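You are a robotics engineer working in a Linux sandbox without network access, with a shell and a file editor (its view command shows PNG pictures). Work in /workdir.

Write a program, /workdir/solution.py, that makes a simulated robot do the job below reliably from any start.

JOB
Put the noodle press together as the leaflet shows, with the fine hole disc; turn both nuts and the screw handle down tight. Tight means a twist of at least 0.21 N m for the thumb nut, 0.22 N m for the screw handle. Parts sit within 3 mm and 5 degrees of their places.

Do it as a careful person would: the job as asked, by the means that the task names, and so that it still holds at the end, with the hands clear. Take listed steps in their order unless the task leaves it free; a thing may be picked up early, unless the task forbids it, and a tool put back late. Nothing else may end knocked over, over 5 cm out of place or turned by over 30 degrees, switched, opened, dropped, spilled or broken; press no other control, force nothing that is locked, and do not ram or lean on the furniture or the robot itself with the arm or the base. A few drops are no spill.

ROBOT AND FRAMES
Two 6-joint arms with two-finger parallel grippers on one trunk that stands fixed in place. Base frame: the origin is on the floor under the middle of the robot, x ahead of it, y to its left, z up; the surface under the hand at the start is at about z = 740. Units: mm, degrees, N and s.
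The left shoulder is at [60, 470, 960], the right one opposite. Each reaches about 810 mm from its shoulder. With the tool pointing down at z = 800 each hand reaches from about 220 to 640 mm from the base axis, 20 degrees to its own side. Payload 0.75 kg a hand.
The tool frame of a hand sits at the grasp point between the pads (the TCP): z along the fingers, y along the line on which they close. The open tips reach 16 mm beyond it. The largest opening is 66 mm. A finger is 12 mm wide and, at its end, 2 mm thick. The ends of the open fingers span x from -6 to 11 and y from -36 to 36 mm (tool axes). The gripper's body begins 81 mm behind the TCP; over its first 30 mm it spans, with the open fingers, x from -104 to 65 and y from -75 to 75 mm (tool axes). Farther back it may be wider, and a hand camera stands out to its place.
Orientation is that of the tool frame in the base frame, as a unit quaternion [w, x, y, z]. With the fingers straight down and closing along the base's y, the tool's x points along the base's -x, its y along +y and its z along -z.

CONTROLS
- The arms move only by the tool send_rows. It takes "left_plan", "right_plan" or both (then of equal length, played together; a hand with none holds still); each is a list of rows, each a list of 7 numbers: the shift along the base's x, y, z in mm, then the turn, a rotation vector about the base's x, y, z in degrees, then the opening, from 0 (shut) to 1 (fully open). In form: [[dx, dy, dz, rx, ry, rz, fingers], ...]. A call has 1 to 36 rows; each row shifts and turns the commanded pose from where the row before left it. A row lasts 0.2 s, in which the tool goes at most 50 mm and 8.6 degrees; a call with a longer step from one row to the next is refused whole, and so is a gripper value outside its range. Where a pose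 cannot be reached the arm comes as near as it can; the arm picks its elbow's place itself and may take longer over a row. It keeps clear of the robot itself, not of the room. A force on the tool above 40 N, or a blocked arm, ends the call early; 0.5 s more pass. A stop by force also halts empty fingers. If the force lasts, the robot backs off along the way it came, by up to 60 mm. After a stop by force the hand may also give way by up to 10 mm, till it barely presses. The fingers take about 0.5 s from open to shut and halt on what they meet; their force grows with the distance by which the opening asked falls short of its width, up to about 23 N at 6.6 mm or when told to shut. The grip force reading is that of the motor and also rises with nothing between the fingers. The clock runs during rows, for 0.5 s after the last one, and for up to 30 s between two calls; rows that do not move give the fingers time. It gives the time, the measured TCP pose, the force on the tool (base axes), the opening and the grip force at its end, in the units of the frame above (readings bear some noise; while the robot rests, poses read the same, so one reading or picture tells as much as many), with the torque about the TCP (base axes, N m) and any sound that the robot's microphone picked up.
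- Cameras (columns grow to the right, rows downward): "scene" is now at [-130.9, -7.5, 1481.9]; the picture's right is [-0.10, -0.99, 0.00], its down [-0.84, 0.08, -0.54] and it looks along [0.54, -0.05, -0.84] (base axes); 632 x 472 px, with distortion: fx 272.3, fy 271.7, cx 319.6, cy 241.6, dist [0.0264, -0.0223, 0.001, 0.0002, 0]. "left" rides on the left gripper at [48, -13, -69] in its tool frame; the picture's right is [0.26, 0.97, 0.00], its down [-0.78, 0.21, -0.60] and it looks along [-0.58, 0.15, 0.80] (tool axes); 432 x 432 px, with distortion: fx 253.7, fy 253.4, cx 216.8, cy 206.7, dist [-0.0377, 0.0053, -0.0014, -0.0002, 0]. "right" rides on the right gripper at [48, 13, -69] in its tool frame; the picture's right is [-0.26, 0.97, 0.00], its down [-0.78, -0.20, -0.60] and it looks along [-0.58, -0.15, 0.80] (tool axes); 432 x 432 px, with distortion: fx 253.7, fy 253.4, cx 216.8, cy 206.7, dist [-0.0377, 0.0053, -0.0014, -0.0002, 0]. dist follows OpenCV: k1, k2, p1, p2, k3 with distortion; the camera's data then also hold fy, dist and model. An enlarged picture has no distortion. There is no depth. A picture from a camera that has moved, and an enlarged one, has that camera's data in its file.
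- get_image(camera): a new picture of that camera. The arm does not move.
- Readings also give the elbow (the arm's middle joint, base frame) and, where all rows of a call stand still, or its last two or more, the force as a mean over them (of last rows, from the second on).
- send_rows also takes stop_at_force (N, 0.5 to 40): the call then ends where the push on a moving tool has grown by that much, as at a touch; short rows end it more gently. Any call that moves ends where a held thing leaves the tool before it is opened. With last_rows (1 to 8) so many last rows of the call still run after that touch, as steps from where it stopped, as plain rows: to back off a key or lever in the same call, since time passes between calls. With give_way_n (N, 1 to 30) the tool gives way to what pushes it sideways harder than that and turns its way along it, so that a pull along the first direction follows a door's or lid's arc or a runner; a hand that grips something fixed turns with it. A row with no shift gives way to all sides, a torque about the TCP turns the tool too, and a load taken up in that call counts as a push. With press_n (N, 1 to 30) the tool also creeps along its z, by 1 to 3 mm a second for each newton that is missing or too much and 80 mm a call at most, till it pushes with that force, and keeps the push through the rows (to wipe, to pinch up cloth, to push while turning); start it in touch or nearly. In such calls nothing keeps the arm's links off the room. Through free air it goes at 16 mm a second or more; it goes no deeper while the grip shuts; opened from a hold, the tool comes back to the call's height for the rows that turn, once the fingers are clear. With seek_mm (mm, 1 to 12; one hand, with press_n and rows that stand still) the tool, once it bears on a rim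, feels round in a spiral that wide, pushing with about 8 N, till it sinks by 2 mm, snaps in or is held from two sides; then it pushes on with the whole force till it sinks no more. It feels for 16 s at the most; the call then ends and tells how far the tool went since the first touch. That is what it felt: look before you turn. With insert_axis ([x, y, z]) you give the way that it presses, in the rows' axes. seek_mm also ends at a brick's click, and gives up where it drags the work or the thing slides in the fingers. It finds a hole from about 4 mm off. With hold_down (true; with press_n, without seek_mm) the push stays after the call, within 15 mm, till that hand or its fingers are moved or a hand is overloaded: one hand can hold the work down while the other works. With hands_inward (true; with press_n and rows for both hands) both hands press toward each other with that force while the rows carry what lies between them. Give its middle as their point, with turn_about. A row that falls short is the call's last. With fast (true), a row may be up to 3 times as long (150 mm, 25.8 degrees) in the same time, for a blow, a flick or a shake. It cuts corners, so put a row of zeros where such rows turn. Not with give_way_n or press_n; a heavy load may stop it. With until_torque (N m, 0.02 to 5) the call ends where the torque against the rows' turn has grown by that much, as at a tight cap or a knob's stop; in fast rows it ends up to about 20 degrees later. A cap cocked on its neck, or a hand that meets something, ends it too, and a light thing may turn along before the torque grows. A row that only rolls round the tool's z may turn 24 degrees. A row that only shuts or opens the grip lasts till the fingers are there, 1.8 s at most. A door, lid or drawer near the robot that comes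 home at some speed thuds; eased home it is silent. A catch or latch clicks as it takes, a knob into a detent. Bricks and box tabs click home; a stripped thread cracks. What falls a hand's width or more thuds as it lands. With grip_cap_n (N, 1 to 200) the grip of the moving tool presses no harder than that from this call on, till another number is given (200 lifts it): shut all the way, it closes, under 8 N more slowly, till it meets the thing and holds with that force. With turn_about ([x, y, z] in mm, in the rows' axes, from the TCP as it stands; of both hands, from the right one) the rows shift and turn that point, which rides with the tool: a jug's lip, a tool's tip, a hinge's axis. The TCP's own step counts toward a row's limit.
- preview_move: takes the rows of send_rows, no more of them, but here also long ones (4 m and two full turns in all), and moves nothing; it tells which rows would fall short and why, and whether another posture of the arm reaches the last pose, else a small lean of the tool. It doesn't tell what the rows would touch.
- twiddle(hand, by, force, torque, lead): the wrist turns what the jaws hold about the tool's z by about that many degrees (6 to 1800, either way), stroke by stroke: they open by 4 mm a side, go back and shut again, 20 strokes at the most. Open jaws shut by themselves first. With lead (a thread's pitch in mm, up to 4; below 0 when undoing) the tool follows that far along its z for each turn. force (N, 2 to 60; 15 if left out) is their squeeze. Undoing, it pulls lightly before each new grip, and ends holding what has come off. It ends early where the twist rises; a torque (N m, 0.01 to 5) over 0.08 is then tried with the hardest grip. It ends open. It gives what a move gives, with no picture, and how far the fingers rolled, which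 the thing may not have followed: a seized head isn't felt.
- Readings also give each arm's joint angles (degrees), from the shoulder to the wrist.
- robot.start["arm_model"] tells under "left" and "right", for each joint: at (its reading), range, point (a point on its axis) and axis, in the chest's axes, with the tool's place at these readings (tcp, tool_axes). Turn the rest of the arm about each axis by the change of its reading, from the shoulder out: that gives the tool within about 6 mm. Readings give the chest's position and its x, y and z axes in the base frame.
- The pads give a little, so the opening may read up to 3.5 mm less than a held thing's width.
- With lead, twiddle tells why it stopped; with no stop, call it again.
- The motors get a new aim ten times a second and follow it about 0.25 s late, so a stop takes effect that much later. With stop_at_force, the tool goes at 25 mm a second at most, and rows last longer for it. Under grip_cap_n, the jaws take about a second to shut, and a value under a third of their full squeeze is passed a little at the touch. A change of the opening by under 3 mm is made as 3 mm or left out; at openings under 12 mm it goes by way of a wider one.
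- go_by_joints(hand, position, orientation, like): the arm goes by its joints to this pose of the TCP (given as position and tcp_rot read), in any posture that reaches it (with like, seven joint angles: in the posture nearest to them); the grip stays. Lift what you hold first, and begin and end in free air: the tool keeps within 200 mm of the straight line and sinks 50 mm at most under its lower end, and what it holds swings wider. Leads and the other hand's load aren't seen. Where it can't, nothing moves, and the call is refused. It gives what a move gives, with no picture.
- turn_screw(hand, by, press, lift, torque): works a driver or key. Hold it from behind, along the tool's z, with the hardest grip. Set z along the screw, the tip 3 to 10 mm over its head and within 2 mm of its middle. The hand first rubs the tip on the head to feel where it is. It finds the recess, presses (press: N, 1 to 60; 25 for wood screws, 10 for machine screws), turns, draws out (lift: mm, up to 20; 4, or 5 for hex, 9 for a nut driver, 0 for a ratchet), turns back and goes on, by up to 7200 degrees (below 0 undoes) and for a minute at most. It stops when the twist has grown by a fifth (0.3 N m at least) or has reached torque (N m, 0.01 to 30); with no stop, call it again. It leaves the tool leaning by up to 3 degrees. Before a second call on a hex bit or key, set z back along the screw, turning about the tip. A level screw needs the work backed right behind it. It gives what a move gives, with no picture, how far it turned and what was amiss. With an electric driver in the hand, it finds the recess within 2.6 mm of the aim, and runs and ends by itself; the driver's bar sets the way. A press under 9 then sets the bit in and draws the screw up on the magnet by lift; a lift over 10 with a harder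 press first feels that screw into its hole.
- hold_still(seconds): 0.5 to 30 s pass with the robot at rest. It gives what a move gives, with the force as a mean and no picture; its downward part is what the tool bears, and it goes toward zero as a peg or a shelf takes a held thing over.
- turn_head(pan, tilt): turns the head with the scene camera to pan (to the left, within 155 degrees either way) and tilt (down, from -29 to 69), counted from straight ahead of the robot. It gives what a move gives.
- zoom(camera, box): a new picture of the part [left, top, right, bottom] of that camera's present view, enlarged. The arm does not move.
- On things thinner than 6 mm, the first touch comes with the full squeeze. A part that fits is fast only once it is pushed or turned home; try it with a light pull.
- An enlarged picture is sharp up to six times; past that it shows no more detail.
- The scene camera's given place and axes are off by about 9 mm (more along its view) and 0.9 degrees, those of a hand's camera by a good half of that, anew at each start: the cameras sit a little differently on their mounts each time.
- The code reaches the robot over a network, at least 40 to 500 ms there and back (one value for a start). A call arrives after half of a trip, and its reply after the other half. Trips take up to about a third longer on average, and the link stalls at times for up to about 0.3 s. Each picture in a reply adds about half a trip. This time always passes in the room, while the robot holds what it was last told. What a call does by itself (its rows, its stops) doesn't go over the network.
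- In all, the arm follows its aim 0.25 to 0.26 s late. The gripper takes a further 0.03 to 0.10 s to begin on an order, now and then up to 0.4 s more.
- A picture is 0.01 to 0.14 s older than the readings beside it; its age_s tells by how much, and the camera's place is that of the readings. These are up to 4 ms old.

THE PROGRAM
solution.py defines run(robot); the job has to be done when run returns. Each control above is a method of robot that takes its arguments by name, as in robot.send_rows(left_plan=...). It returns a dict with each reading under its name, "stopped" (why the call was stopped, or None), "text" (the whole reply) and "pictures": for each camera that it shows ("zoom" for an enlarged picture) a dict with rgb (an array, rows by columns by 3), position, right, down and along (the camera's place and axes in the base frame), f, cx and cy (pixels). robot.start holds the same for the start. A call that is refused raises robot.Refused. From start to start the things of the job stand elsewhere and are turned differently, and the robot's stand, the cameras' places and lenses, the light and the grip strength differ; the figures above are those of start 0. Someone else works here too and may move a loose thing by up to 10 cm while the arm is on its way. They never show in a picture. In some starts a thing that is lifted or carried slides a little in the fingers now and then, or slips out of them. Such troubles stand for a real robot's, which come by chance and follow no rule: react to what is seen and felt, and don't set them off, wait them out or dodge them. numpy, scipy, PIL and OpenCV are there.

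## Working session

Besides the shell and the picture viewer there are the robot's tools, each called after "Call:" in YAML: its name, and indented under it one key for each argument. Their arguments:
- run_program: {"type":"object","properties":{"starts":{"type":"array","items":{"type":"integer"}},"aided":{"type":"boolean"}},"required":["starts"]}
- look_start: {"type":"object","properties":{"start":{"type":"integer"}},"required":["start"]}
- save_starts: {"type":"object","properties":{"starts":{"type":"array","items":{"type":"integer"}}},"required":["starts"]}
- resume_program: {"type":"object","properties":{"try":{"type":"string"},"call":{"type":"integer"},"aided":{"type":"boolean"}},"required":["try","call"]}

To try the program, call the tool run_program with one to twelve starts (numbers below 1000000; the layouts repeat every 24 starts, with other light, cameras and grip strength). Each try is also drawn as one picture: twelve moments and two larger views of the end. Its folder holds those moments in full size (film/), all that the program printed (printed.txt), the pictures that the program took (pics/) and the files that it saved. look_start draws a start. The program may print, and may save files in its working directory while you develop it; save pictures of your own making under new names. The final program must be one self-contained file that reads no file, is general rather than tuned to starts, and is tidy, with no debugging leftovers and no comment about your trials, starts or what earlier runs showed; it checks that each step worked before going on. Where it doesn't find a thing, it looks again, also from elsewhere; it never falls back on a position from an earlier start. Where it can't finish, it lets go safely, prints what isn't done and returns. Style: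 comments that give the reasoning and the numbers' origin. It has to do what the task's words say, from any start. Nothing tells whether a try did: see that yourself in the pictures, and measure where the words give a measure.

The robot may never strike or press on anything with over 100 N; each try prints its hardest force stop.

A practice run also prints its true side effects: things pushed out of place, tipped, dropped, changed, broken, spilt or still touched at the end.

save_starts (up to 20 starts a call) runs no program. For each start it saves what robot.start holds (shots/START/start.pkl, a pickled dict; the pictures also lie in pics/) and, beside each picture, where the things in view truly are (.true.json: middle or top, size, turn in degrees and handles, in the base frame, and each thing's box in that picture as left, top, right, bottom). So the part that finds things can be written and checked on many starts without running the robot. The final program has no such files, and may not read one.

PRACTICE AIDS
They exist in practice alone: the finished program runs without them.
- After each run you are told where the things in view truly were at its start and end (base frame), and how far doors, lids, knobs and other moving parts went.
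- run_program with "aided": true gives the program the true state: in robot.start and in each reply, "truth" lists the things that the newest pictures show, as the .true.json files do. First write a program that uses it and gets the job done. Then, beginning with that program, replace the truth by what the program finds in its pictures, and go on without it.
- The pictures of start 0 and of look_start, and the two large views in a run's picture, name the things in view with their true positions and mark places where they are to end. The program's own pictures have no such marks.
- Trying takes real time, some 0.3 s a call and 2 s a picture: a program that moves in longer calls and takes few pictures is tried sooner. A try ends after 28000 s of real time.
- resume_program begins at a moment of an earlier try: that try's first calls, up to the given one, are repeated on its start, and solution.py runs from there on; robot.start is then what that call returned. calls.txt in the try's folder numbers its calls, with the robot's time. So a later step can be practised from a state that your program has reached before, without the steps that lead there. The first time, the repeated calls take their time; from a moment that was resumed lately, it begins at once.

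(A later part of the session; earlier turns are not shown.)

```bash
cd /workdir && cat src/40_fit.py src/50_kin.py src/55_belief.py src/60_room.py
```

```text
# ---------------------------------------------------------------- fitting shapes to pictures

def camera_pose(picture):
    axes = np.array([picture["right"], picture["down"], picture["along"]], float).T
    return pose(picture["position"], Rotation.from_matrix(axes).as_matrix())


class View:
    """One picture and the camera that took it."""

    def __init__(self, picture, camera):
        self.rgb = np.ascontiguousarray(picture["rgb"])
        self.f, self.cx, self.cy = picture["f"], picture["cx"], picture["cy"]
        self.camera, self.place = camera, camera.place
        self.height, self.width = self.rgb.shape[:2]
        # The root lifts the contrast in the dark green parts to that of the bright ones.
        self.tone = cv2.GaussianBlur(np.sqrt(self.rgb.astype(np.float32) + 6), (0, 0), 0.7)
        self._maps = {}

    @property
    def eye(self):
        return self.place[:3, 3]

    def local(self, points):
        return (np.asarray(points, float) - self.eye) @ self.place[:3, :3]

    def project(self, points):
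        local = self.local(points)
        return local[..., :2] / np.maximum(local[..., 2:], 1.0) * self.f + (self.cx, self.cy)

    def rates(self, points, about):
        """How the points' pixels change with a shift, and with a turn about the given point (n x 2 x 6)."""
        local = self.local(points)
        flat = np.concatenate([np.tile(np.eye(2), (len(local), 1, 1)), -(local[:, :2] / local[:, 2:])[..., None]], 2)
        shift = flat @ self.place[:3, :3].T * (self.f / local[:, 2])[:, None, None]
        return np.concatenate([shift, np.radians(np.cross((points - about)[:, None], shift))], 2)

    def scale(self, point):
        """Pixels to a millimetre at that point."""
        return self.f / max(self.local(point)[2], 1.0)

    def inside(self, pixel, margin=3):
        return ((pixel > margin) & (pixel < (self.width - 1 - margin, self.height - 1 - margin))).all(-1)

    def sample(self, pixel, image=None):
        pixel = np.asarray(pixel, np.float32)
        flat = pixel.reshape(len(pixel), -1, 2)
        out = cv2.remap(self.tone if image is None else image, flat, None, cv2.INTER_LINEAR,
                        borderMode=cv2.BORDER_REPLICATE)
        return out.reshape(*pixel.shape[:-1], -1)

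    def edge_maps(self, shrink):
        """Edge strength (0 to 1) for eight directions, in a picture shrunk by that factor."""
        if shrink not in self._maps:
            small = cv2.resize(self.tone, None, fx=1 / shrink, fy=1 / shrink, interpolation=cv2.INTER_AREA)
            gx, gy = (cv2.Sobel(small, cv2.CV_32F, *d, ksize=3) / 8 for d in ((1, 0), (0, 1)))
            xx, xy, yy = (gx * gx).sum(2), (gx * gy).sum(2), (gy * gy).sum(2)
            strength = np.sqrt(xx + yy)
            # What stands out from its surroundings counts: soft shadows and busy print do not.
            strength = strength / (strength + 0.12 + cv2.GaussianBlur(strength, (0, 0), 3))
            angle = np.arctan2(2 * xy, xx - yy)
            maps = [strength * np.clip(np.cos(angle - k * np.pi / 4), 0, 1) ** 2 for k in range(8)]
            self._maps[shrink] = np.array([cv2.GaussianBlur(cv2.dilate(m, np.ones((3, 3))) + m, (0, 0), 0.6) / 2
                                           for m in maps])
        return self._maps[shrink]


def hidden(points, eye, blockers):
    """Which points lie behind any of the blockers, each a shape and its pose."""
    out = np.zeros(len(points), bool)
    rays = unit(points - eye)
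    for shape, place in blockers:
        centre = apply(place, shape.middle) - eye
        near = ~out & (np.linalg.norm(np.cross(rays, centre), axis=1) < shape.size / 2 + 30)
        if near.any():
            back = inv(place)
            out[near] = shape.hides(apply(back, points[near]), apply(back, eye))
    return out


class Trace:
    """The samples of a shape that one view shows at a pose."""

    def __init__(self, view, shape, place, blockers=(), spacing=4.0, most=500, whole=False):
        self.view, self.shape = view, shape
        eye = apply(inv(place), view.eye)
        points, weight, out = shape.edges(eye)
        world = apply(place, points)
        which = np.flatnonzero((weight > 0) & (view.local(world)[:, 2] > 20)
                               & (whole | view.inside(view.project(world))))
        stride = max(1.0, spacing / (shape.step * view.scale(apply(place, shape.middle))), len(which) / most / 1.5)
        which = which[np.arange(0, len(which) - 0.5, stride).astype(int)]
        lifted = points[which] + 0.35 * out[which]
        seen = ~shape.hides(lifted, eye)
        seen[seen] = ~hidden(apply(place, lifted[seen]), view.eye, blockers)
        self.which, self.weight = which[seen], weight[which[seen]]
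        self.points = points[self.which]

    def __len__(self):
        return len(self.which)

    def pixels(self, place):
        """Pixel, unit normal and pixels a millimetre along the edge, for each sample."""
        pixel = self.view.project(apply(place, self.points))
        along = self.view.project(apply(place, self.points + 0.1 * self.shape.tangent[self.which])) - pixel
        return pixel, unit(along)[:, ::-1] * (1, -1), np.linalg.norm(along, axis=1) * 10

    def directions(self, place):
        """Which of the eight edge maps each sample belongs to."""
        normal = self.pixels(place)[1]
        return np.round(np.arctan2(normal[:, 1], normal[:, 0]) * 8 / np.pi).astype(int) % 8

    def search(self, place, reach):
        """Keeps, for each sample, the four strongest edges within reach pixels across it."""
        self.start, self.normal, density = self.pixels(place)
        across = np.arange(-reach - 2, reach + 2.1, 0.5)
        length = np.maximum(3.0, self.shape.smear[self.which] * density)
        along = self.normal[:, ::-1] * (1, -1) * length[:, None]
        spots = (self.start[:, None, None] + across[None, :, None, None] * self.normal[:, None, None]
                 + np.linspace(-0.4, 0.4, 5)[None, None, :, None] * along[:, None, None])
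        profile = self.view.sample(spots).mean(2)
        slope = np.linalg.norm(profile[:, 3:] - profile[:, :-3], axis=2) / 1.5
        left, mid, right = slope[:, :-2], slope[:, 1:-1], slope[:, 2:]
        peak = np.where((mid > left) & (mid >= right), mid, 0)
        best = np.argsort(-peak, axis=1)[:, :4]
        left, mid, right, peak = (np.take_along_axis(v, best, 1) for v in (left, mid, right, peak))
        self.offset = across[best + 1] + 0.75 + 0.25 * (left - right) / np.minimum(left - 2 * mid + right, -1e-6)
        # A slope of 0.15 a pixel is about twice the grain; the floor under a peak takes soft shading out.
        peak = np.maximum(peak - np.quantile(slope, 0.3, axis=1)[:, None], 0)
        self.strength = peak ** 2 / (peak ** 2 + 0.15 ** 2) * (0.35 + 0.65 * peak / (peak.max(1, keepdims=True) + 1e-6))

    def misfit(self, place, spread):
        """Distance to the likeliest edge, its weight, and how the distance changes with the pose."""
        world = apply(place, self.points)
        moved = ((self.view.project(world) - self.start) * self.normal).sum(1)
        distance = self.offset - moved[:, None]
        likely = self.strength / (1 + (distance / spread) ** 2) ** 2
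        best = likely.argmax(1)[:, None]
        distance, likely = (np.take_along_axis(v, best, 1)[:, 0] for v in (distance, likely))
        return distance, likely, (self.normal[:, None] @ self.view.rates(world, place[:3, 3]))[:, 0]


class Fit:
    """A fitted pose and its covariance. score is the share of the expected edges that were found, count
    their number, and surprise the squared distance from where it was expected, in standard deviations."""

    def __init__(self, place, spread, score=0.0, count=0, surprise=0.0):
        self.place, self.spread, self.score, self.count, self.surprise = place, spread, score, count, surprise

    @property
    def merit(self):
        return self.score * self.count / (self.count + 8) - 0.003 * self.surprise


def refine(view, shape, place, prior, spread, blockers, reach):
    """Moves a shape from place till its edges lie on the picture's, held to prior by the covariance spread."""
    stiffness = np.linalg.inv(spread)
    for reach in [r for r in (14, 9, 5, 3) if r <= reach] + [2, 2]:
        trace = Trace(view, shape, place, blockers)
        if len(trace) < 6:
            return Fit(prior, spread)
        trace.search(place, reach)
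        for width in np.geomspace(0.8 * reach, max(0.8, reach / 3), 4):
            distance, likely, rates = trace.misfit(place, width)
            # Neighbouring samples share their errors, so each counts as good to two pixels only.
            weight = trace.weight * likely / max(2.0, width) ** 2
            info = stiffness + rates.T @ (rates * weight[:, None])
            place = nudged(place, np.linalg.solve(info, stiffness @ gap(place, prior) + rates.T @ (weight * distance)))
    away = gap(prior, place)
    score = np.average(np.minimum(1, 2 * likely), weights=trace.weight)
    return Fit(place, np.linalg.inv(info), score, len(trace), away @ stiffness @ away)


def slide(view, shape, place, blockers, reach):
    """Slides the shape's edges over the picture by up to reach pixels; gives the best scores and shifts."""
    shrink = int(np.clip(round(shape.size * view.scale(apply(place, shape.middle)) / 130), 1, 3))
    trace = Trace(view, shape, place, blockers, spacing=3 * shrink, most=160)
    if len(trace) < 6:
        return []
    span = int(min(reach, view.width / 2) / shrink) + 1
    maps = np.pad(view.edge_maps(shrink), ((0, 0), (span, span + 1), (span, span + 1)), constant_values=0.12)
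    total = np.zeros((2 * span + 1,) * 2, np.float32)
    corners = ((trace.pixels(place)[0] + 0.5) / shrink).astype(int)
    for (u, v), direction, weight in zip(corners, trace.directions(place), trace.weight / trace.weight.sum()):
        total += weight * maps[direction, v:v + 2 * span + 1, u:u + 2 * span + 1]
    peaks = sorted(np.argwhere(total == cv2.dilate(total, np.ones((5, 5)))), key=lambda p: -total[p[0], p[1]])
    return [(total[v, u], (np.array([u, v]) - span) * shrink) for v, u in peaks[:4]]


def locate(view, shape, prior, spread, blockers):
    """The best fit of a shape that is expected at prior, with that covariance."""
    trace = Trace(view, shape, prior, blockers, most=60)
    if len(trace) < 6:
        return Fit(prior, spread)
    rates = view.rates(apply(prior, trace.points), prior[:3, 3])
    mean, root = rates.mean(0), np.linalg.cholesky(spread)
    scatter = mean @ spread @ mean.T + np.eye(2)
    gain = spread @ mean.T @ np.linalg.inv(scatter)
    # Sliding covers the shift in the picture; the greatest change of the outline beyond that needs its own starts.
    _, bends, ways = np.linalg.svd((rates - mean).reshape(-1, 6) @ root / np.sqrt(len(rates)), full_matrices=False)
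    starts = []
    for times in (0, -1.6, 1.6) if bends[0] > 3 else (0,):
        place = nudged(prior, times * root @ ways[0])
        for score, shift in slide(view, shape, place, blockers, 4 * np.sqrt(np.trace(scatter)) + 2):
            unlikely = shift @ np.linalg.solve(scatter, shift) + times ** 2
            starts.append((score - 0.002 * unlikely, nudged(place, gain @ shift)))
    starts.sort(key=lambda start: -start[0])
    fits = [refine(view, shape, place, prior, spread, blockers, 5 + 2 * bends[0])
            for place in [prior] + [place for _, place in starts[:3]]]
    return max(fits, key=lambda fit: fit.merit)


# ---------------------------------------------------------------- kinematics

class Linkage:
    """Closed-form kinematics of one arm. The left arm mirrors the right; its three roll angles are negated."""

    def __init__(self, start, hand):
        model = start["arm_model"][hand]
        points = np.array(model["point"], float)
        self.mirror = np.array([1, 1, 1, 1, 1, 1] if hand == "right" else [-1, 1, 1, -1, 1, -1], float)
        self.shoulder = points[1] + start["chest position"]
        upper = points[3] - points[1]
        self.upper, self.fore = norm(upper), norm(points[5] - points[3])
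        self.tool = norm(model["tcp"] - points[5])
        self.crank = np.degrees(np.arctan2(norm(upper[:2]), upper[2])) - model["at"][1]
        self.limits = np.delete(np.array(model["range"], float), 2, 0)

    def chain(self, q):
        """Elbow, wrist and tool pose."""
        waist = rot((0, 0, q[0]))
        elbow = self.shoulder + waist @ rot((0, q[1] + self.crank, 0)) @ UP * self.upper
        turn = waist @ rot((0, q[1] + q[2], 0))
        wrist = elbow + turn[:, 2] * self.fore
        turn = turn @ rot((0, 0, q[3])) @ rot((0, q[4], 0)) @ rot((0, 0, q[5]))
        return elbow, wrist, pose(wrist + turn[:, 2] * self.tool, turn)

    def forward(self, q):
        return self.chain(q)[2]

    def inverse(self, tool, near=None):
        """The elbow-up joint angles, with the wrist bent forward; None where the arm is too short."""
        x, y, z = tool[:3, 3] - tool[:3, 2] * self.tool - self.shoulder
        out, span = np.hypot(x, y), np.sqrt(x * x + y * y + z * z)
        bend = (span ** 2 - self.upper ** 2 - self.fore ** 2) / (2 * self.upper * self.fore)
        if abs(bend) > 1:
            return None
        bend = np.arccos(bend)
        lean = np.arctan2(out, z) - np.arctan2(self.fore * np.sin(bend), self.upper + self.fore * np.cos(bend))
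        q = np.degrees([np.arctan2(y, x), lean, bend, 0, 0, 0]) + (0, -self.crank, self.crank, 0, 0, 0)
        rest = (rot((0, 0, q[0])) @ rot((0, q[1] + q[2], 0))).T @ tool[:3, :3]
        q[3:] = np.degrees([np.arctan2(rest[1, 2], rest[0, 2]), np.arccos(np.clip(rest[2, 2], -1, 1)),
                            np.arctan2(rest[2, 1], -rest[2, 0])])
        if near is not None:
            q[5] = near[5] + wrap(q[5] - near[5])
        return q


# ---------------------------------------------------------------- what is believed, and how surely

class Belief:
    """One Kalman filter over the poses of all things, the cameras' mounts and the arms' errors.

    The readings are some degrees off, so only pictures tie a hand to a part. Every fit of a shape in a picture
    measures the pose between a camera and a thing, and corrects all that has a share in that pose.
    """

    def __init__(self):
        self.nodes, self.spread = [], np.zeros((0, 0))

    def add(self, node, size):
        self.nodes.append(node)
        self.spread = np.pad(self.spread, (0, size))
        return slice(len(self.spread) - size, len(self.spread))

    def rates(self, node, point):
        """How a node's pose, taken about that point, changes with the whole state."""
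        out = np.zeros((6, len(self.spread)))
        while node is not None:
            out[:, node.slots] = lever(point - node.place[:3, 3]) @ node.rates()
            node = node.parent
        return out

    def between(self, node, other):
        """The same for the pose of one node as seen from another, and the covariance of that pose."""
        point = node.place[:3, 3]
        rates = self.rates(node, point) - self.rates(other, point)
        return rates, rates @ self.spread @ rates.T

    def expect(self, node, camera):
        """As between, plus what a fit errs by of itself: 0.1 mm, and 0.3 % of the distance along the sight line."""
        rates, spread = self.between(node, camera)
        sight = node.place[:3, 3] - camera.place[:3, 3]
        spread += np.diag(np.square([0.1] * 3 + [0.05] * 3))
        spread[:3, :3] += np.outer(sight, sight) * 0.003 ** 2
        return rates, spread

    def take(self, node, camera, fit):
        rates, spread = self.expect(node, camera)
        gain = self.spread @ rates.T @ np.linalg.inv(spread)
        change = gain @ gap(node.place, fit.place)
        self.spread -= gain @ (spread - fit.spread) @ gain.T
        self.spread = (self.spread + self.spread.T) / 2
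        for each in self.nodes:
            each.correct(change[each.slots])


class Node:
    """A pose that is being estimated, relative to its parent (None for the room)."""

    def __init__(self, belief, parent, place, sigma):
        self.belief, self.slots = belief, belief.add(self, len(sigma))
        self.put(parent, place, sigma)

    @property
    def place(self):
        return self.local if self.parent is None else self.parent.place @ self.local

    def rates(self):
        return np.eye(6) if self.parent is None else both_turned(self.parent.place)

    def correct(self, by):
        self.local = nudged(self.local, by)

    def put(self, parent, place, sigma, about=None):
        """Starts afresh at this pose in the room, from now on going with that parent."""
        self.parent, self.local = parent, place if parent is None else inv(parent.place) @ place
        self.belief.spread[self.slots] = self.belief.spread[:, self.slots] = 0
        self.loosen(sigma, about)

    def loosen(self, sigma, about=None):
        """Allows for a move of that size, along and round the axes of about (by default upright, at the node)."""
        about = pose(self.place[:3, 3]) if about is None else about
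        rates = self.rates().T @ lever(self.place[:3, 3] - about[:3, 3]) @ both_turned(about)
        self.belief.spread[self.slots, self.slots] += rates @ np.diag(np.square(sigma)) @ rates.T


def flat(shift, turn=0.0):
    """The spread of something that stands on a level top."""
    return [shift, shift, 0.1, 0.1, 0.1, turn]


class Thing(Node):
    def __init__(self, belief, kind, name=None):
        self.kind, self.shape, self.name = kind, kind.shape, name or kind.name
        super().__init__(belief, None, pose(), np.zeros(6))

    @property
    def root(self):
        """The lowest thing of the stack that this one belongs to."""
        return self.parent.root if isinstance(self.parent, Thing) else self

    @property
    def outline(self):
        return apply(self.place, self.kind.balls[:, :3])

    @property
    def middle(self):
        return apply(self.place, self.shape.middle)


class Camera(Node):
    def __init__(self, rig, name, arm, sigma):
        self.rig, self.name, self.arm = rig, name, arm
        picture = rig.last["pictures"][name]
        self.told = camera_pose(picture)
        if arm:
            self.told = inv(arm.read) @ self.told
        super().__init__(rig.belief, arm, arm.place @ self.told if arm else self.told, sigma)
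        self.whole = View(picture, self)
        self.size = np.array([self.whole.width, self.whole.height], float)

    def sees(self, points, tool=None):
        """The points' pixels, and which of them are in the picture (with the tool there, if given)."""
        self.whole.place = self.place if tool is None else tool @ self.local
        pixel = self.whole.project(points)
        return pixel, self.whole.inside(pixel, 6) & (self.whole.local(points)[:, 2] > 30)

    def enlarge(self, low, high):
        picture = self.rig.robot.zoom(camera=self.name, box=[float(v) for v in (*low, *high)])["pictures"]["zoom"]
        if self.arm:
            # The arm creeps; the picture tells the reading of its own moment.
            self.arm.note(camera_pose(picture) @ inv(self.told))
        return picture

    def shoot(self, points=None, margin=0.0):
        """A picture, enlarged (which also undistorts it) to show the points with so many mm round them."""
        middle = half = self.size / 2
        if points is not None:
            pixel, shown = self.sees(points)
            if shown.any():
                border = margin * self.whole.scale(points[shown].mean(0)) + 5
                low, high = (pixel.min(0) - border).clip(0, self.size), (pixel.max(0) + border).clip(0, self.size)
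                half = half * np.clip(((high - low) / self.size).max(), 1 / 6, 1)  # sharp up to six times
                middle = ((low + high) / 2).clip(half, self.size - half)
        return View(self.enlarge(middle - half, middle + half), self)

    def panorama(self, points, times=4.5):
        """One large picture of the points, blended from overlapping enlargements."""
        pixel = self.sees(points)[0]
        low, high = pixel.min(0).clip(0, self.size), pixel.max(0).clip(0, self.size)
        tile = self.size / times
        f, centre = self.whole.f * times, ((self.whole.cx, self.whole.cy) - low) * times
        size = tuple(int(v) for v in (high - low) * times)
        ramps = [np.minimum(np.arange(n), np.arange(n)[::-1]).clip(0, 40) for n in self.size[::-1]]
        feather = np.outer(*ramps).astype(np.float32)[..., None]
        total = np.zeros((*size[::-1], 4), np.float32)
        for corner in itertools.product(*(np.linspace(a, b - t, int((b - a - t) / (0.85 * t)) + 2)
                                          for a, b, t in zip(low, high, tile))):
            picture = self.enlarge(corner, corner + tile)
            scale = f / picture["f"]
            move = np.c_[np.eye(2) * scale, centre - scale * np.array([picture["cx"], picture["cy"]])]
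            total += cv2.warpAffine(np.dstack([picture["rgb"] * feather, feather]), move, size)
        rgb = total[..., :3] / np.maximum(total[..., 3:], 1e-3)
        return View(dict(rgb=rgb.clip(0, 255).astype(np.uint8), f=f, cx=centre[0], cy=centre[1]), self)
# ---------------------------------------------------------------- keeping clear

def moved_balls(place, balls):
    return np.c_[apply(place, balls[:, :3]), balls[:, 3]]


PLATFORM = slab((-300, -700, 780), (195, 700, 838))  # what the arms are bolted to


class Obstacles:
    """The table, the robot's platform, the bulk of some things, and some balls (the other arm)."""

    def __init__(self, things, balls=None):
        blocks = [(place @ pose(block[:3]), block[3:]) for kind, place in things for block in kind.bulk]
        blocks.append((pose(PLATFORM[:3]), PLATFORM[3:]))
        back = np.array([inv(place) for place, _ in blocks]).reshape(-1, 4, 4)
        self.turns, self.shifts = back[:, :3, :3], back[:, :3, 3]
        self.sizes = np.array([size for _, size in blocks]).reshape(-1, 5)
        self.centres = np.array([place[:3, 3] for place, _ in blocks]).reshape(-1, 3)
        self.radii = np.hypot(np.hypot(*self.sizes[:, :2].T) + self.sizes[:, 3], self.sizes[:, 2])
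        self.balls = balls

    def room(self, balls, table=True, enough=40.0):
        """The least gap between the balls and any obstacle, up to enough."""
        points, radius = balls[:, :3], balls[:, 3]
        least = min(enough, (points[:, 2] - radius).min() - TABLE) if table else enough
        low, high = (points - radius[:, None]).min(0), (points + radius[:, None]).max(0)
        near = np.linalg.norm(self.centres - self.centres.clip(low, high), axis=1) < self.radii + enough
        if near.any():
            hx, hy, hz, r, wall = self.sizes[near].T[:, :, None]
            x, y, z = np.abs(self.turns[near] @ points.T + self.shifts[near][:, :, None]).transpose(1, 0, 2)
            x, y, z = x - hx, y - hy, z - hz
            out = np.hypot(x.clip(0), y.clip(0)) + np.minimum(np.maximum(x, y), 0) - r
            out = np.maximum(out, -out - wall)
            distance = np.hypot(out.clip(0), z.clip(0)) + np.minimum(np.maximum(out, z), 0)
            least = min(least, (distance - radius).min())
        if self.balls is not None:
            other = self.balls[:, :3]
            other = self.balls[np.linalg.norm(other - other.clip(low, high), axis=1) < self.balls[:, 3] + enough]
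            if len(other):
                least = min(least, (cdist(points, other[:, :3]) - radius[:, None] - other[:, 3]).min())
        return float(least)
```

```bash
cd /workdir && cat src/70_arm.py src/75_find.py src/80_rig.py
```

```text
# ---------------------------------------------------------------- moving one arm

class Trouble(Exception):
    """A step did not work as it should."""


# Joint ranges, less a margin for the friction: a command out of reach would be cut short without notice.
LOW, HIGH = np.array([-120, -60, 28, -120, 8, -170.0]), np.array([120, 70, 165, 120, 122, 170.0])
PARK = np.array([0, -25, 105, 0, 100, 0.0])  # high at its own side, out of the scene camera's way
JOINT_ERROR = [1.0, 0.6, 0.8, 2.5, 1.7, 1.5]  # standard deviation of true angle less reading
STRAY = np.array([1.5, 1.5, 1.5, 0.3, 0.3, 0.3])  # the rest of the error, which changes over some 60 degrees of travel
RUN_UP = np.array([0.3, 0.45, 0.4, 0.45, 0.5, 0.8])  # the last stretch of a fine move: 2 to 3 mm for each joint


def spare(q):
    """How far the joints are from the ends of their ranges."""
    return np.minimum(q - LOW, HIGH - q).min()


class Arm(Node):
    """Where the hand truly is, and how to get it somewhere in spite of the joints' friction.

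    Friction acts like play: a joint moves only while its command is a whole band ahead of it. goal is where
    the joints are meant to be and pull is how far the command is ahead of that, in bands.
    """

    def __init__(self, rig, hand):
        self.rig, self.hand, self.link = rig, hand, Linkage(rig.last, hand)
        self.belief, self.parent, self.slots = rig.belief, None, rig.belief.add(self, 15)
        self.belief.spread[self.slots, self.slots] = np.diag(np.square([*JOINT_ERROR, 1.5, 1.5, 1.5, *STRAY]))
        self.errors = np.zeros(15)  # of six joints, of the shoulder's place, and the stray part
        self.q = np.delete(self.reading("joint angles"), 2) * self.link.mirror
        self.update()
        self.goal, self.pull = self.q, np.zeros(6)
        self.order, self.load = WIDEST, None
        self.camera = Camera(rig, hand, self, [3.5] * 3 + [0.35] * 3)

    # ---- where it is

    def reading(self, name):
        return self.rig.last[f"{self.hand}_{name}"]

    @property
    def opening(self):
        return round(max(self.reading("opening"), 0) * 2) / 2

    def update(self):
        self.note(pose(self.reading("position"), Rotation.from_quat(np.roll(self.reading("tcp_rot"), -1)).as_matrix()))

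    def note(self, read):
        q = self.link.inverse(read, self.q)
        if q is None:
            q = np.delete(self.reading("joint angles"), 2) * self.link.mirror
        keep = np.exp(-max(norm((q - self.q) * (1, 1, 1, 1, 1, 0.3)) - 0.15, 0) / 60)
        stray = slice(self.slots.stop - 6, self.slots.stop)
        self.belief.spread[stray] *= keep
        self.belief.spread[:, stray] *= keep
        self.belief.spread[stray, stray] += np.diag(STRAY ** 2) * (1 - keep ** 2)
        self.errors[9:] *= keep
        self.read, self.q = read, q
        self.correct(0)

    def correct(self, by):
        self.errors += by
        self.local = self.at(self.q)

    def rates(self):
        joints = [gap(self.local, self.at(self.q + step)) * 100 for step in np.eye(6) / 100]
        return np.c_[np.transpose(joints), np.eye(6, 3), np.eye(6)]

    @property
    def _rest(self):
        return self.errors[9:] + np.r_[self.errors[6:9], 0, 0, 0]

    def at(self, q):
        """The true pose of the tool at these readings."""
        return nudged(self.link.forward(q + self.errors[:6]), self._rest)

    def solve(self, tool, near=None):
        """The readings at which the tool truly has this pose; None if they are out of range."""
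        q = self.link.inverse(nudged(tool, -self._rest), near)
        return q - self.errors[:6] if q is not None and spare(q - self.errors[:6]) > 0 else None

    def reach(self, tool, near=None):
        q = self.solve(tool, near)
        if q is None:
            raise Trouble(f"the {self.hand} hand cannot reach that far")
        return q

    def balls(self, q=None, opening=None):
        """Balls that fill the fingers, and those that fill the rest of the hand and the forearm."""
        elbow, wrist, tool = self.link.chain((self.q if q is None else q) + self.errors[:6])
        tool = nudged(tool, self._rest)
        fingers, body = hand_balls(self.hand, self.opening if opening is None else opening)
        forearm = np.c_[np.linspace(elbow, wrist, 7), np.full(7, 40)]
        return moved_balls(tool, fingers), np.r_[moved_balls(tool, body), forearm]

    def strain(self, tools, obstacles, opening=WIDEST, least=3.0):
        """How awkward it is for the hand to go through these poses; infinite if it cannot."""
        joints = [self.solve(tool) for tool in tools]
        if any(q is None for q in joints) or np.ptp(joints, axis=0).max() > 60:
            return np.inf
        play, room = spare(np.array(joints)), np.inf
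        for q in joints[::-1]:
            fingers, body = self.balls(q, opening)
            # The bulky part of the hand is known less well than the fingers, and swings wider.
            room = min(room, obstacles.room(fingers, table=False), obstacles.room(body) - 5)
            if room < least or play < 2.5:
                return np.inf
        return 4 / (room + 1 - least) ** 0.7 + 6 / play + abs(joints[0][3]) / 80 + abs(joints[0][5]) / 500

    # ---- moving

    def _send(self, rows, **options):
        """Plays the rows; gives the reason for a stop, if there was one."""
        for first in range(0, len(rows), 36):
            plan = [[*map(float, row), self.order / WIDEST] for row in rows[first:first + 36]]
            stopped = self.rig.call("send_rows", **{self.hand + "_plan": plan}, **options)["stopped"]
            if stopped:
                self.forget_command()
                if "held thing left" in stopped:
                    raise Trouble("a thing slipped out of the fingers")
                return stopped
        return None

    def slack(self, q):
        """How far each joint sags, and half its play. At the shoulder both grow with the load, so with the reach."""
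        _, wrist, tool = self.link.chain(q)
        load = norm((wrist + 90 * tool[:3, 2] - self.link.shoulder)[:2]) / 500
        return (np.array([0, 1.45 * load + 0.15, 0.25, 0, -0.08, 0]),
                np.array([0.14, 0.77 * load + 0.45, 0.43, 0.16, 0.18, 0.14]))

    def command(self, q):
        sag, band = self.slack(q)
        return self.link.forward(q - sag + self.pull * band)

    def forget_command(self):
        """For when the robot has set the command to the measured pose."""
        sag, band = self.slack(self.q)
        self.goal, self.pull = self.q, (sag / band).clip(-1, 1)

    def follow(self, path, learn=1.0, **options):
        """Takes the joints along the path, a row for each point. Of what they then still lack, the share learn
        is put down to the command, so that the next move makes up for it; in touch with something that is 0."""
        aim, mark, rows = self.command(self.goal), self.goal, []
        for q in path:
            moves = abs(q - mark) > 0.06
            self.pull, mark = np.where(moves, np.sign(q - mark), self.pull), np.where(moves, q, mark)
            step, aim = gap(aim, self.command(q)), self.command(q)
            count = int(max(norm(step[:3]) / 49, norm(step[3:]) / 8.5)) + 1
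            rows += [step / count] * count
        idle = abs(np.diff([self.goal, *path], axis=0)).sum(0) < 0.15
        self.goal = path[-1]
        stopped = self._send(rows + [np.zeros(6)], **options)
        if stopped and not options:
            raise Trouble(f"the {self.hand} hand met something")
        if not stopped:
            lack = learn * (self.goal - self.q)
            self.goal, self.pull = self.goal - lack, (self.pull + idle * lack / self.slack(self.q)[1]).clip(-1, 1)
        return stopped

    def eased(self, stops, pace=36.0):
        """A path through these joint angles that starts and ends gently, at most pace mm a row."""
        stops = np.array(stops)
        lengths = [max(norm(gap(self.at(a), self.at(b))[:3]) / pace, abs(b - a).max() / (pace / 5), 1e-6)
                   for a, b in zip(stops, stops[1:])]
        marks = np.r_[0, np.cumsum(lengths)]
        count = int(marks[-1]) + 3
        speed = np.minimum(np.minimum(np.arange(count), np.arange(count)[::-1]) + 0.7, 3)
        along = np.cumsum(speed) / speed.sum() * marks[-1]
        return np.transpose([np.interp(along, marks, column) for column in stops.T])

    def line(self, tool, pace):
        """The joint angles along the straight line from where the hand is meant to be to this pose."""
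        start, path = self.at(self.goal), [self.goal]
        way = gap(start, tool)
        count = int(max(norm(way[:3]), 3 * norm(way[3:])) / pace) + 1
        for k in range(count):
            path.append(self.reach(nudged(start, way * (k + 1) / count), path[-1]))
        return path[1:]

    def glide(self, tool, pace=8.0, learn=1.0, **options):
        return self.follow(self.line(tool, pace), learn, **options)

    def settle(self, tool, onward=-10 * UP, within=0.7):
        """Comes to rest at a pose nearby, each joint arriving the way that it has to go on: then the friction
        is the same each time, and the stroke onward runs straight."""
        q = self.reach(tool, self.goal)
        stroke = (self.reach(shifted(tool, onward), q) - q) / norm(onward)
        side = np.where(abs(stroke) > 0.006, np.sign(stroke), (-1, 1, 1, 1, -1, -1))
        # Each try lands some 0.4 mm off by chance, so only the first one is believed in full.
        for times, learn in ((1, 1), (1, 0.6), (1, 0.5), (1.5, 0.5), (1.5, 0.5)):
            back = times * RUN_UP * side + 3 * stroke
            self.follow([*self.eased([self.goal, q - back], 15)[1:], q - back, q - back / 2, q], learn)
            if norm(gap(self.place, tool) * (1, 1, 0.4, 0.7, 0.7, 0.4)) < within:
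                break

    def push(self, tool, pace=3.0):
        """Goes for a pose that may lie beyond a touch; gives the shift that the hand is then short of it."""
        self.glide(tool, pace, learn=0)
        return gap(self.place, tool)[:3]

    def relax(self):
        """Takes the command back to where the hand is, so that it presses on nothing."""
        step, self.goal = gap(self.command(self.goal), self.command(self.q)), self.q
        self._send([step / 4] * 4)

    def grip(self, opening):
        if opening != self.order:
            self.order = opening
            self._send([np.zeros(6)] * 2)
# ---------------------------------------------------------------- finding things anywhere on the table

ZONE = np.array([[220, -640], [760, 640]])  # the part of the table that the arms can work on


def colours(view):
    """Masks for the parts' colours, judged against the table's white in the same picture."""
    smooth = cv2.blur(view.rgb, (3, 3)).astype(np.float32) + 2
    pixel = view.project(grid(np.arange(340, 620, 12), np.arange(-600, 600, 12), [TABLE]))
    pixel = pixel[view.inside(pixel)]
    table = view.sample(pixel, smooth)[:, :] if len(pixel) > 50 else smooth[::9, ::9].reshape(-1, 3)
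    red, green, blue = cv2.split(smooth / table[table.sum(1) >= np.quantile(table.sum(1), 0.6)].mean(0))
    # Red and blue over green are about 0.7 and 0.8 for the paint, 1.4 and 0.3 for brass and wood,
    # and 1.8 and 0.7 for the handle.
    masks = {"green": red < 0.88 * green, "brass": (blue < 0.58 * green) & (red > 1.05 * green),
             "red": (red > 1.4 * green) & (blue > 0.45 * green)}
    return {**masks, "grey": ~(masks["green"] | masks["brass"] | masks["red"])}


def near_edge(view):
    """The x at which the white top begins."""
    xs = np.arange(ZONE[0, 0], 450, 3.0)
    blue = view.sample(view.project(grid(xs, np.arange(-450, 451, 30), [TABLE])).reshape(len(xs), -1, 2))[..., 2]
    level = np.quantile(blue, 0.6, axis=1)
    return xs[np.argmax(level > 0.85 * level.max())]


def colour_share(view, masks, kind, place, offsets=np.zeros((1, 3))):
    """The share of a kind's spots that show their colour (for its worst colour), at each shifted place."""
    shares = []
    for colour, spots in kind.spots.items():
        u, v = view.project(apply(place, spots) + offsets[:, None]).astype(int).transpose(2, 0, 1)
        inside = (u >= 0) & (u < view.width) & (v >= 0) & (v < view.height)
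        shares.append((masks[colour][v * inside, u * inside] & inside).mean(1))
    return np.min(shares, 0)


def scan(view, masks, kind, blockers, zone=ZONE):
    """Tries a kind at every place and turn in the zone; gives the likely places, the best first."""
    cell = 0.2 * (view.eye[2] - TABLE) + 20
    found = []
    for x, y in itertools.product(*(np.arange(a + cell / 2, b + cell / 2, cell) for a, b in zone.T)):
        centre = np.array([x, y, TABLE])
        if view.local(centre)[2] < 60 or not view.inside(view.project(centre), -cell * view.scale(centre) / 2):
            continue
        # Coarse enough that the thing spans some 60 pixels; steps of two of those, or 6 degrees, still hit its edges.
        shrink = int(np.clip(round(min(kind.shape.size, 260) * view.scale(centre) / 60), 1, 6))
        steps = np.arange(-cell / 2, cell / 2, 2 * shrink / view.scale(centre))
        offsets = grid(steps, steps, [0])
        for yaw in np.arange(*kind.yaws):
            place = kind.lying(x, y, yaw)
            share = colour_share(view, masks, kind, place, offsets)
            some, share = offsets[share > 0.45], share[share > 0.45]
            if not len(some):
                continue
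            place, some = shifted(place, some.mean(0)), some - some.mean(0)
            trace = Trace(view, kind.shape, place, spacing=2 * shrink, most=60, whole=True)
            maps = view.edge_maps(shrink)
            u, v = ((view.project(apply(place, trace.points) + some[:, None]) + 0.5) / shrink).astype(int).transpose(2, 0, 1)
            edges = maps[trace.directions(place), v.clip(0, maps.shape[1] - 1), u.clip(0, maps.shape[2] - 1)]
            score = edges @ trace.weight / trace.weight.sum() * (0.5 + share / 2)
            for _ in range(2):
                best = score.argmax()
                found.append((score[best], shifted(place, some[best])))
                score[np.linalg.norm(some - some[best], axis=1) < 25] = 0
    places = []
    for _, place in sorted(found, key=lambda item: -item[0]):
        if all(norm(gap(place, other) * (1, 1, 1, 0.2, 0.2, 0.2)) > 15 for other in places):
            spots = apply(place, np.vstack(list(kind.spots.values())))
            if hidden(spots, view.eye, blockers).mean() < 0.6:
                places.append(place)
                if len(places) == 8:
                    break
    return places


def hole_count(view, disc):
    """How many dark holes a disc shows within its plain rim."""
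    steps = np.arange(-24, 24, 0.25)
    face = view.sample(view.project(apply(disc.place, grid(steps, steps, [3]))).reshape(len(steps), -1, 2)).mean(2)
    # Holes of about 3 mm stand out as dips between blurs of 0.7 and 2 mm.
    dips = cv2.GaussianBlur(face, (0, 0), 8) - cv2.GaussianBlur(face, (0, 0), 3)
    radius = np.hypot(*np.meshgrid(steps, steps))
    deepest = (dips == cv2.dilate(dips, np.ones((13, 13)))) & (radius < 20)
    return int((dips[deepest] > 0.35 * dips[deepest].max()).sum())
# ---------------------------------------------------------------- the robot and what it knows of the table

class Rig:
    def __init__(self, robot):
        self.robot, self.last = robot, robot.start
        self.belief, self.things = Belief(), []
        self.near = ZONE[0, 0]  # how near to the robot the table is known to reach
        self.arms = [Arm(self, "left"), Arm(self, "right")]
        self.head = Camera(self, "scene", None, [9.0] * 3 + [0.9] * 3)

    def call(self, name, **arguments):
        self.last = getattr(self.robot, name)(**arguments)
        for arm in self.arms:
            arm.update()
        return self.last

    def other(self, arm):
        return self.arms[arm is self.arms[0]]

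    # ---- looking

    def blockers(self, view, but=None):
        out = [(thing.shape, thing.place) for thing in self.things if thing is not but]
        for arm in self.arms:
            if arm is not but:
                out.append((jaws(arm.opening), arm.place))
            if arm is not view.camera.arm:
                out.append((Balls(arm.balls()[1]), np.eye(4)))
        return out

    def observe(self, view, node, least=0.45, start=None):
        """Fits a thing, or an arm's own fingers, to a picture and learns from the fit if it is a good one.
        Given a start, the fit is sought only there."""
        view.place = view.camera.place
        shape = jaws(node.opening) if node in self.arms else node.shape
        known = node.place, self.belief.expect(node, view.camera)[1], self.blockers(view, node)
        fit = locate(view, shape, *known) if start is None else refine(view, shape, start, *known, 5)
        good = fit.score > least and fit.count >= 12 and fit.surprise < 45
        if good:
            self.belief.take(node, view.camera, fit)
            view.place = view.camera.place
        return good

    def look(self, camera, *things, points=None):
        """One picture of these things (or of those points); gives the things that were found in it."""
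        doubt = max(np.sqrt(np.trace(self.belief.between(thing, camera)[1][:3, :3])) for thing in things)
        points = np.vstack([thing.outline for thing in things]) if points is None else points
        view = camera.shoot(points, 5 + 2 * doubt)
        return [thing for thing in things if self.observe(view, thing)]

    def discover(self, view, things, zone=ZONE):
        """Searches a picture for things whose places are not known, and takes in those that it finds."""
        masks = colours(view)
        doubt = np.diag(np.square([5, 5, 0.012 * (view.eye[2] - TABLE), 1, 1, 4]))
        for thing in [thing for thing in things if thing not in self.things]:
            kind, blockers = thing.kind, self.blockers(view)
            taken = Obstacles([(other.kind, other.place) for other in self.things])
            best, best_merit = None, 0.45  # true fits score 0.5 to 0.95
            for place in scan(view, masks, kind, blockers, zone):
                fit = locate(view, kind.shape, place, doubt, blockers)
                shown = fit.count / max(len(Trace(view, kind.shape, fit.place, spacing=4.0, whole=True)), 1)
                merit = fit.merit * min(1, 0.35 + shown, 0.4 + colour_share(view, masks, kind, fit.place)[0])
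                # The fit may float a little along the line of sight; the thing itself lies on the table.
                lying = nudged(place, gap(place, fit.place) * (0, 0, 0, 0, 0, 1))
                middle, height = apply(fit.place, kind.shape.middle), apply(lying, kind.shape.middle)
                middle += (middle - view.eye) * (height[2] - middle[2]) / (middle[2] - view.eye[2])
                lying = shifted(lying, middle - height)
                bulk = moved_balls(lying, np.r_[kind.balls, [[*kind.shape.middle, 4]]])
                if merit > best_merit and taken.room(bulk, table=False) > -4:
                    best, best_merit = lying, merit
            if best is not None:
                thing.put(None, best, flat(25, 8))
                self.things.append(thing)
                self.observe(view, thing, start=best)

    # ---- keeping clear

    def layout(self, but=()):
        return [(thing.kind, thing.place) for thing in self.things if thing not in but]

    def obstacles(self, arm):
        return Obstacles(self.layout(but=[arm.load]), np.vstack(self.other(arm).balls()))

    def swept(self, arm, q):
        """Balls for the arm at these joint angles, with what it carries."""
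        balls = list(arm.balls(q))
        if arm.load:
            balls.append(moved_balls(arm.at(q) @ arm.load.local, arm.load.kind.balls))
        return np.vstack(balls)

    def travel(self, arm, q):
        """Goes by the joints, as low as 20 mm of room on the way allows (less where it starts and ends)."""
        def ladder(q):
            """Ever higher poses over this one: straight up while that is in reach, then by the shoulder."""
            rungs = [q]
            for _ in range(6):
                top = rungs[-1]
                higher = arm.solve(shifted(arm.at(top), 55 * UP), top)
                if higher is None:
                    by = np.clip(top[1] + 35, 0, 9)
                    higher = top + (0, -by, 0, 0, np.clip(HIGH[4] - 3 - top[4], 0, by), 0)
                rungs.append(higher)
            return rungs

        def clear(q):
            tip = arm.at(q)[:3, 3]
            need = min(20, *(room - 1.5 + 0.15 * norm(tip - place) for room, place in ends))
            return obstacles.room(self.swept(arm, q)) > need

        obstacles = self.obstacles(arm)
        ends = [(obstacles.room(self.swept(arm, end)), arm.at(end)[:3, 3]) for end in (arm.goal, q)]
        up, down = ladder(arm.goal), ladder(q)
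        for first, last in sorted(itertools.product(range(7), repeat=2), key=sum):
            stops = up[:first + 1] + down[last::-1]
            if all(clear(point) for point in arm.eased(stops, 14)):
                arm.follow(arm.eased(stops, 28 if arm.load else 38))
                return
        raise Trouble(f"there is no free way for the {arm.hand} hand")

    def park(self, arm):
        if abs(arm.goal - PARK).max() > 8:
            self.travel(arm, PARK)

    # ---- choosing poses

    def vantage(self, arm, point, distance, rolls=range(-150, 151, 30)):
        """Joint angles at which the hand's camera has a free sight of the point, past the open fingers."""
        obstacles, best = self.obstacles(arm), (np.inf, None)
        blockers = [(thing.shape, thing.place) for thing in self.things if norm((thing.middle - point)[:2]) > 25]
        ahead = apply(arm.camera.local, unit((0, -0.22, 1)) * distance)
        for roll, tilt in itertools.product(rolls, (0, 15, 30)):
            turn = rot((0, 0, bearing(point - arm.link.shoulder))) @ rot((0, 180 - tilt, 0)) @ rot((0, 0, roll))
            tool = pose(point - turn @ ahead, turn)
            cost = arm.strain([tool], obstacles, least=25) + tilt / 30
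            if cost < best[0] and not hidden(point[None], (tool @ arm.camera.local)[:3, 3], blockers)[0]:
                best = cost, arm.solve(tool)
        return best[1]
```

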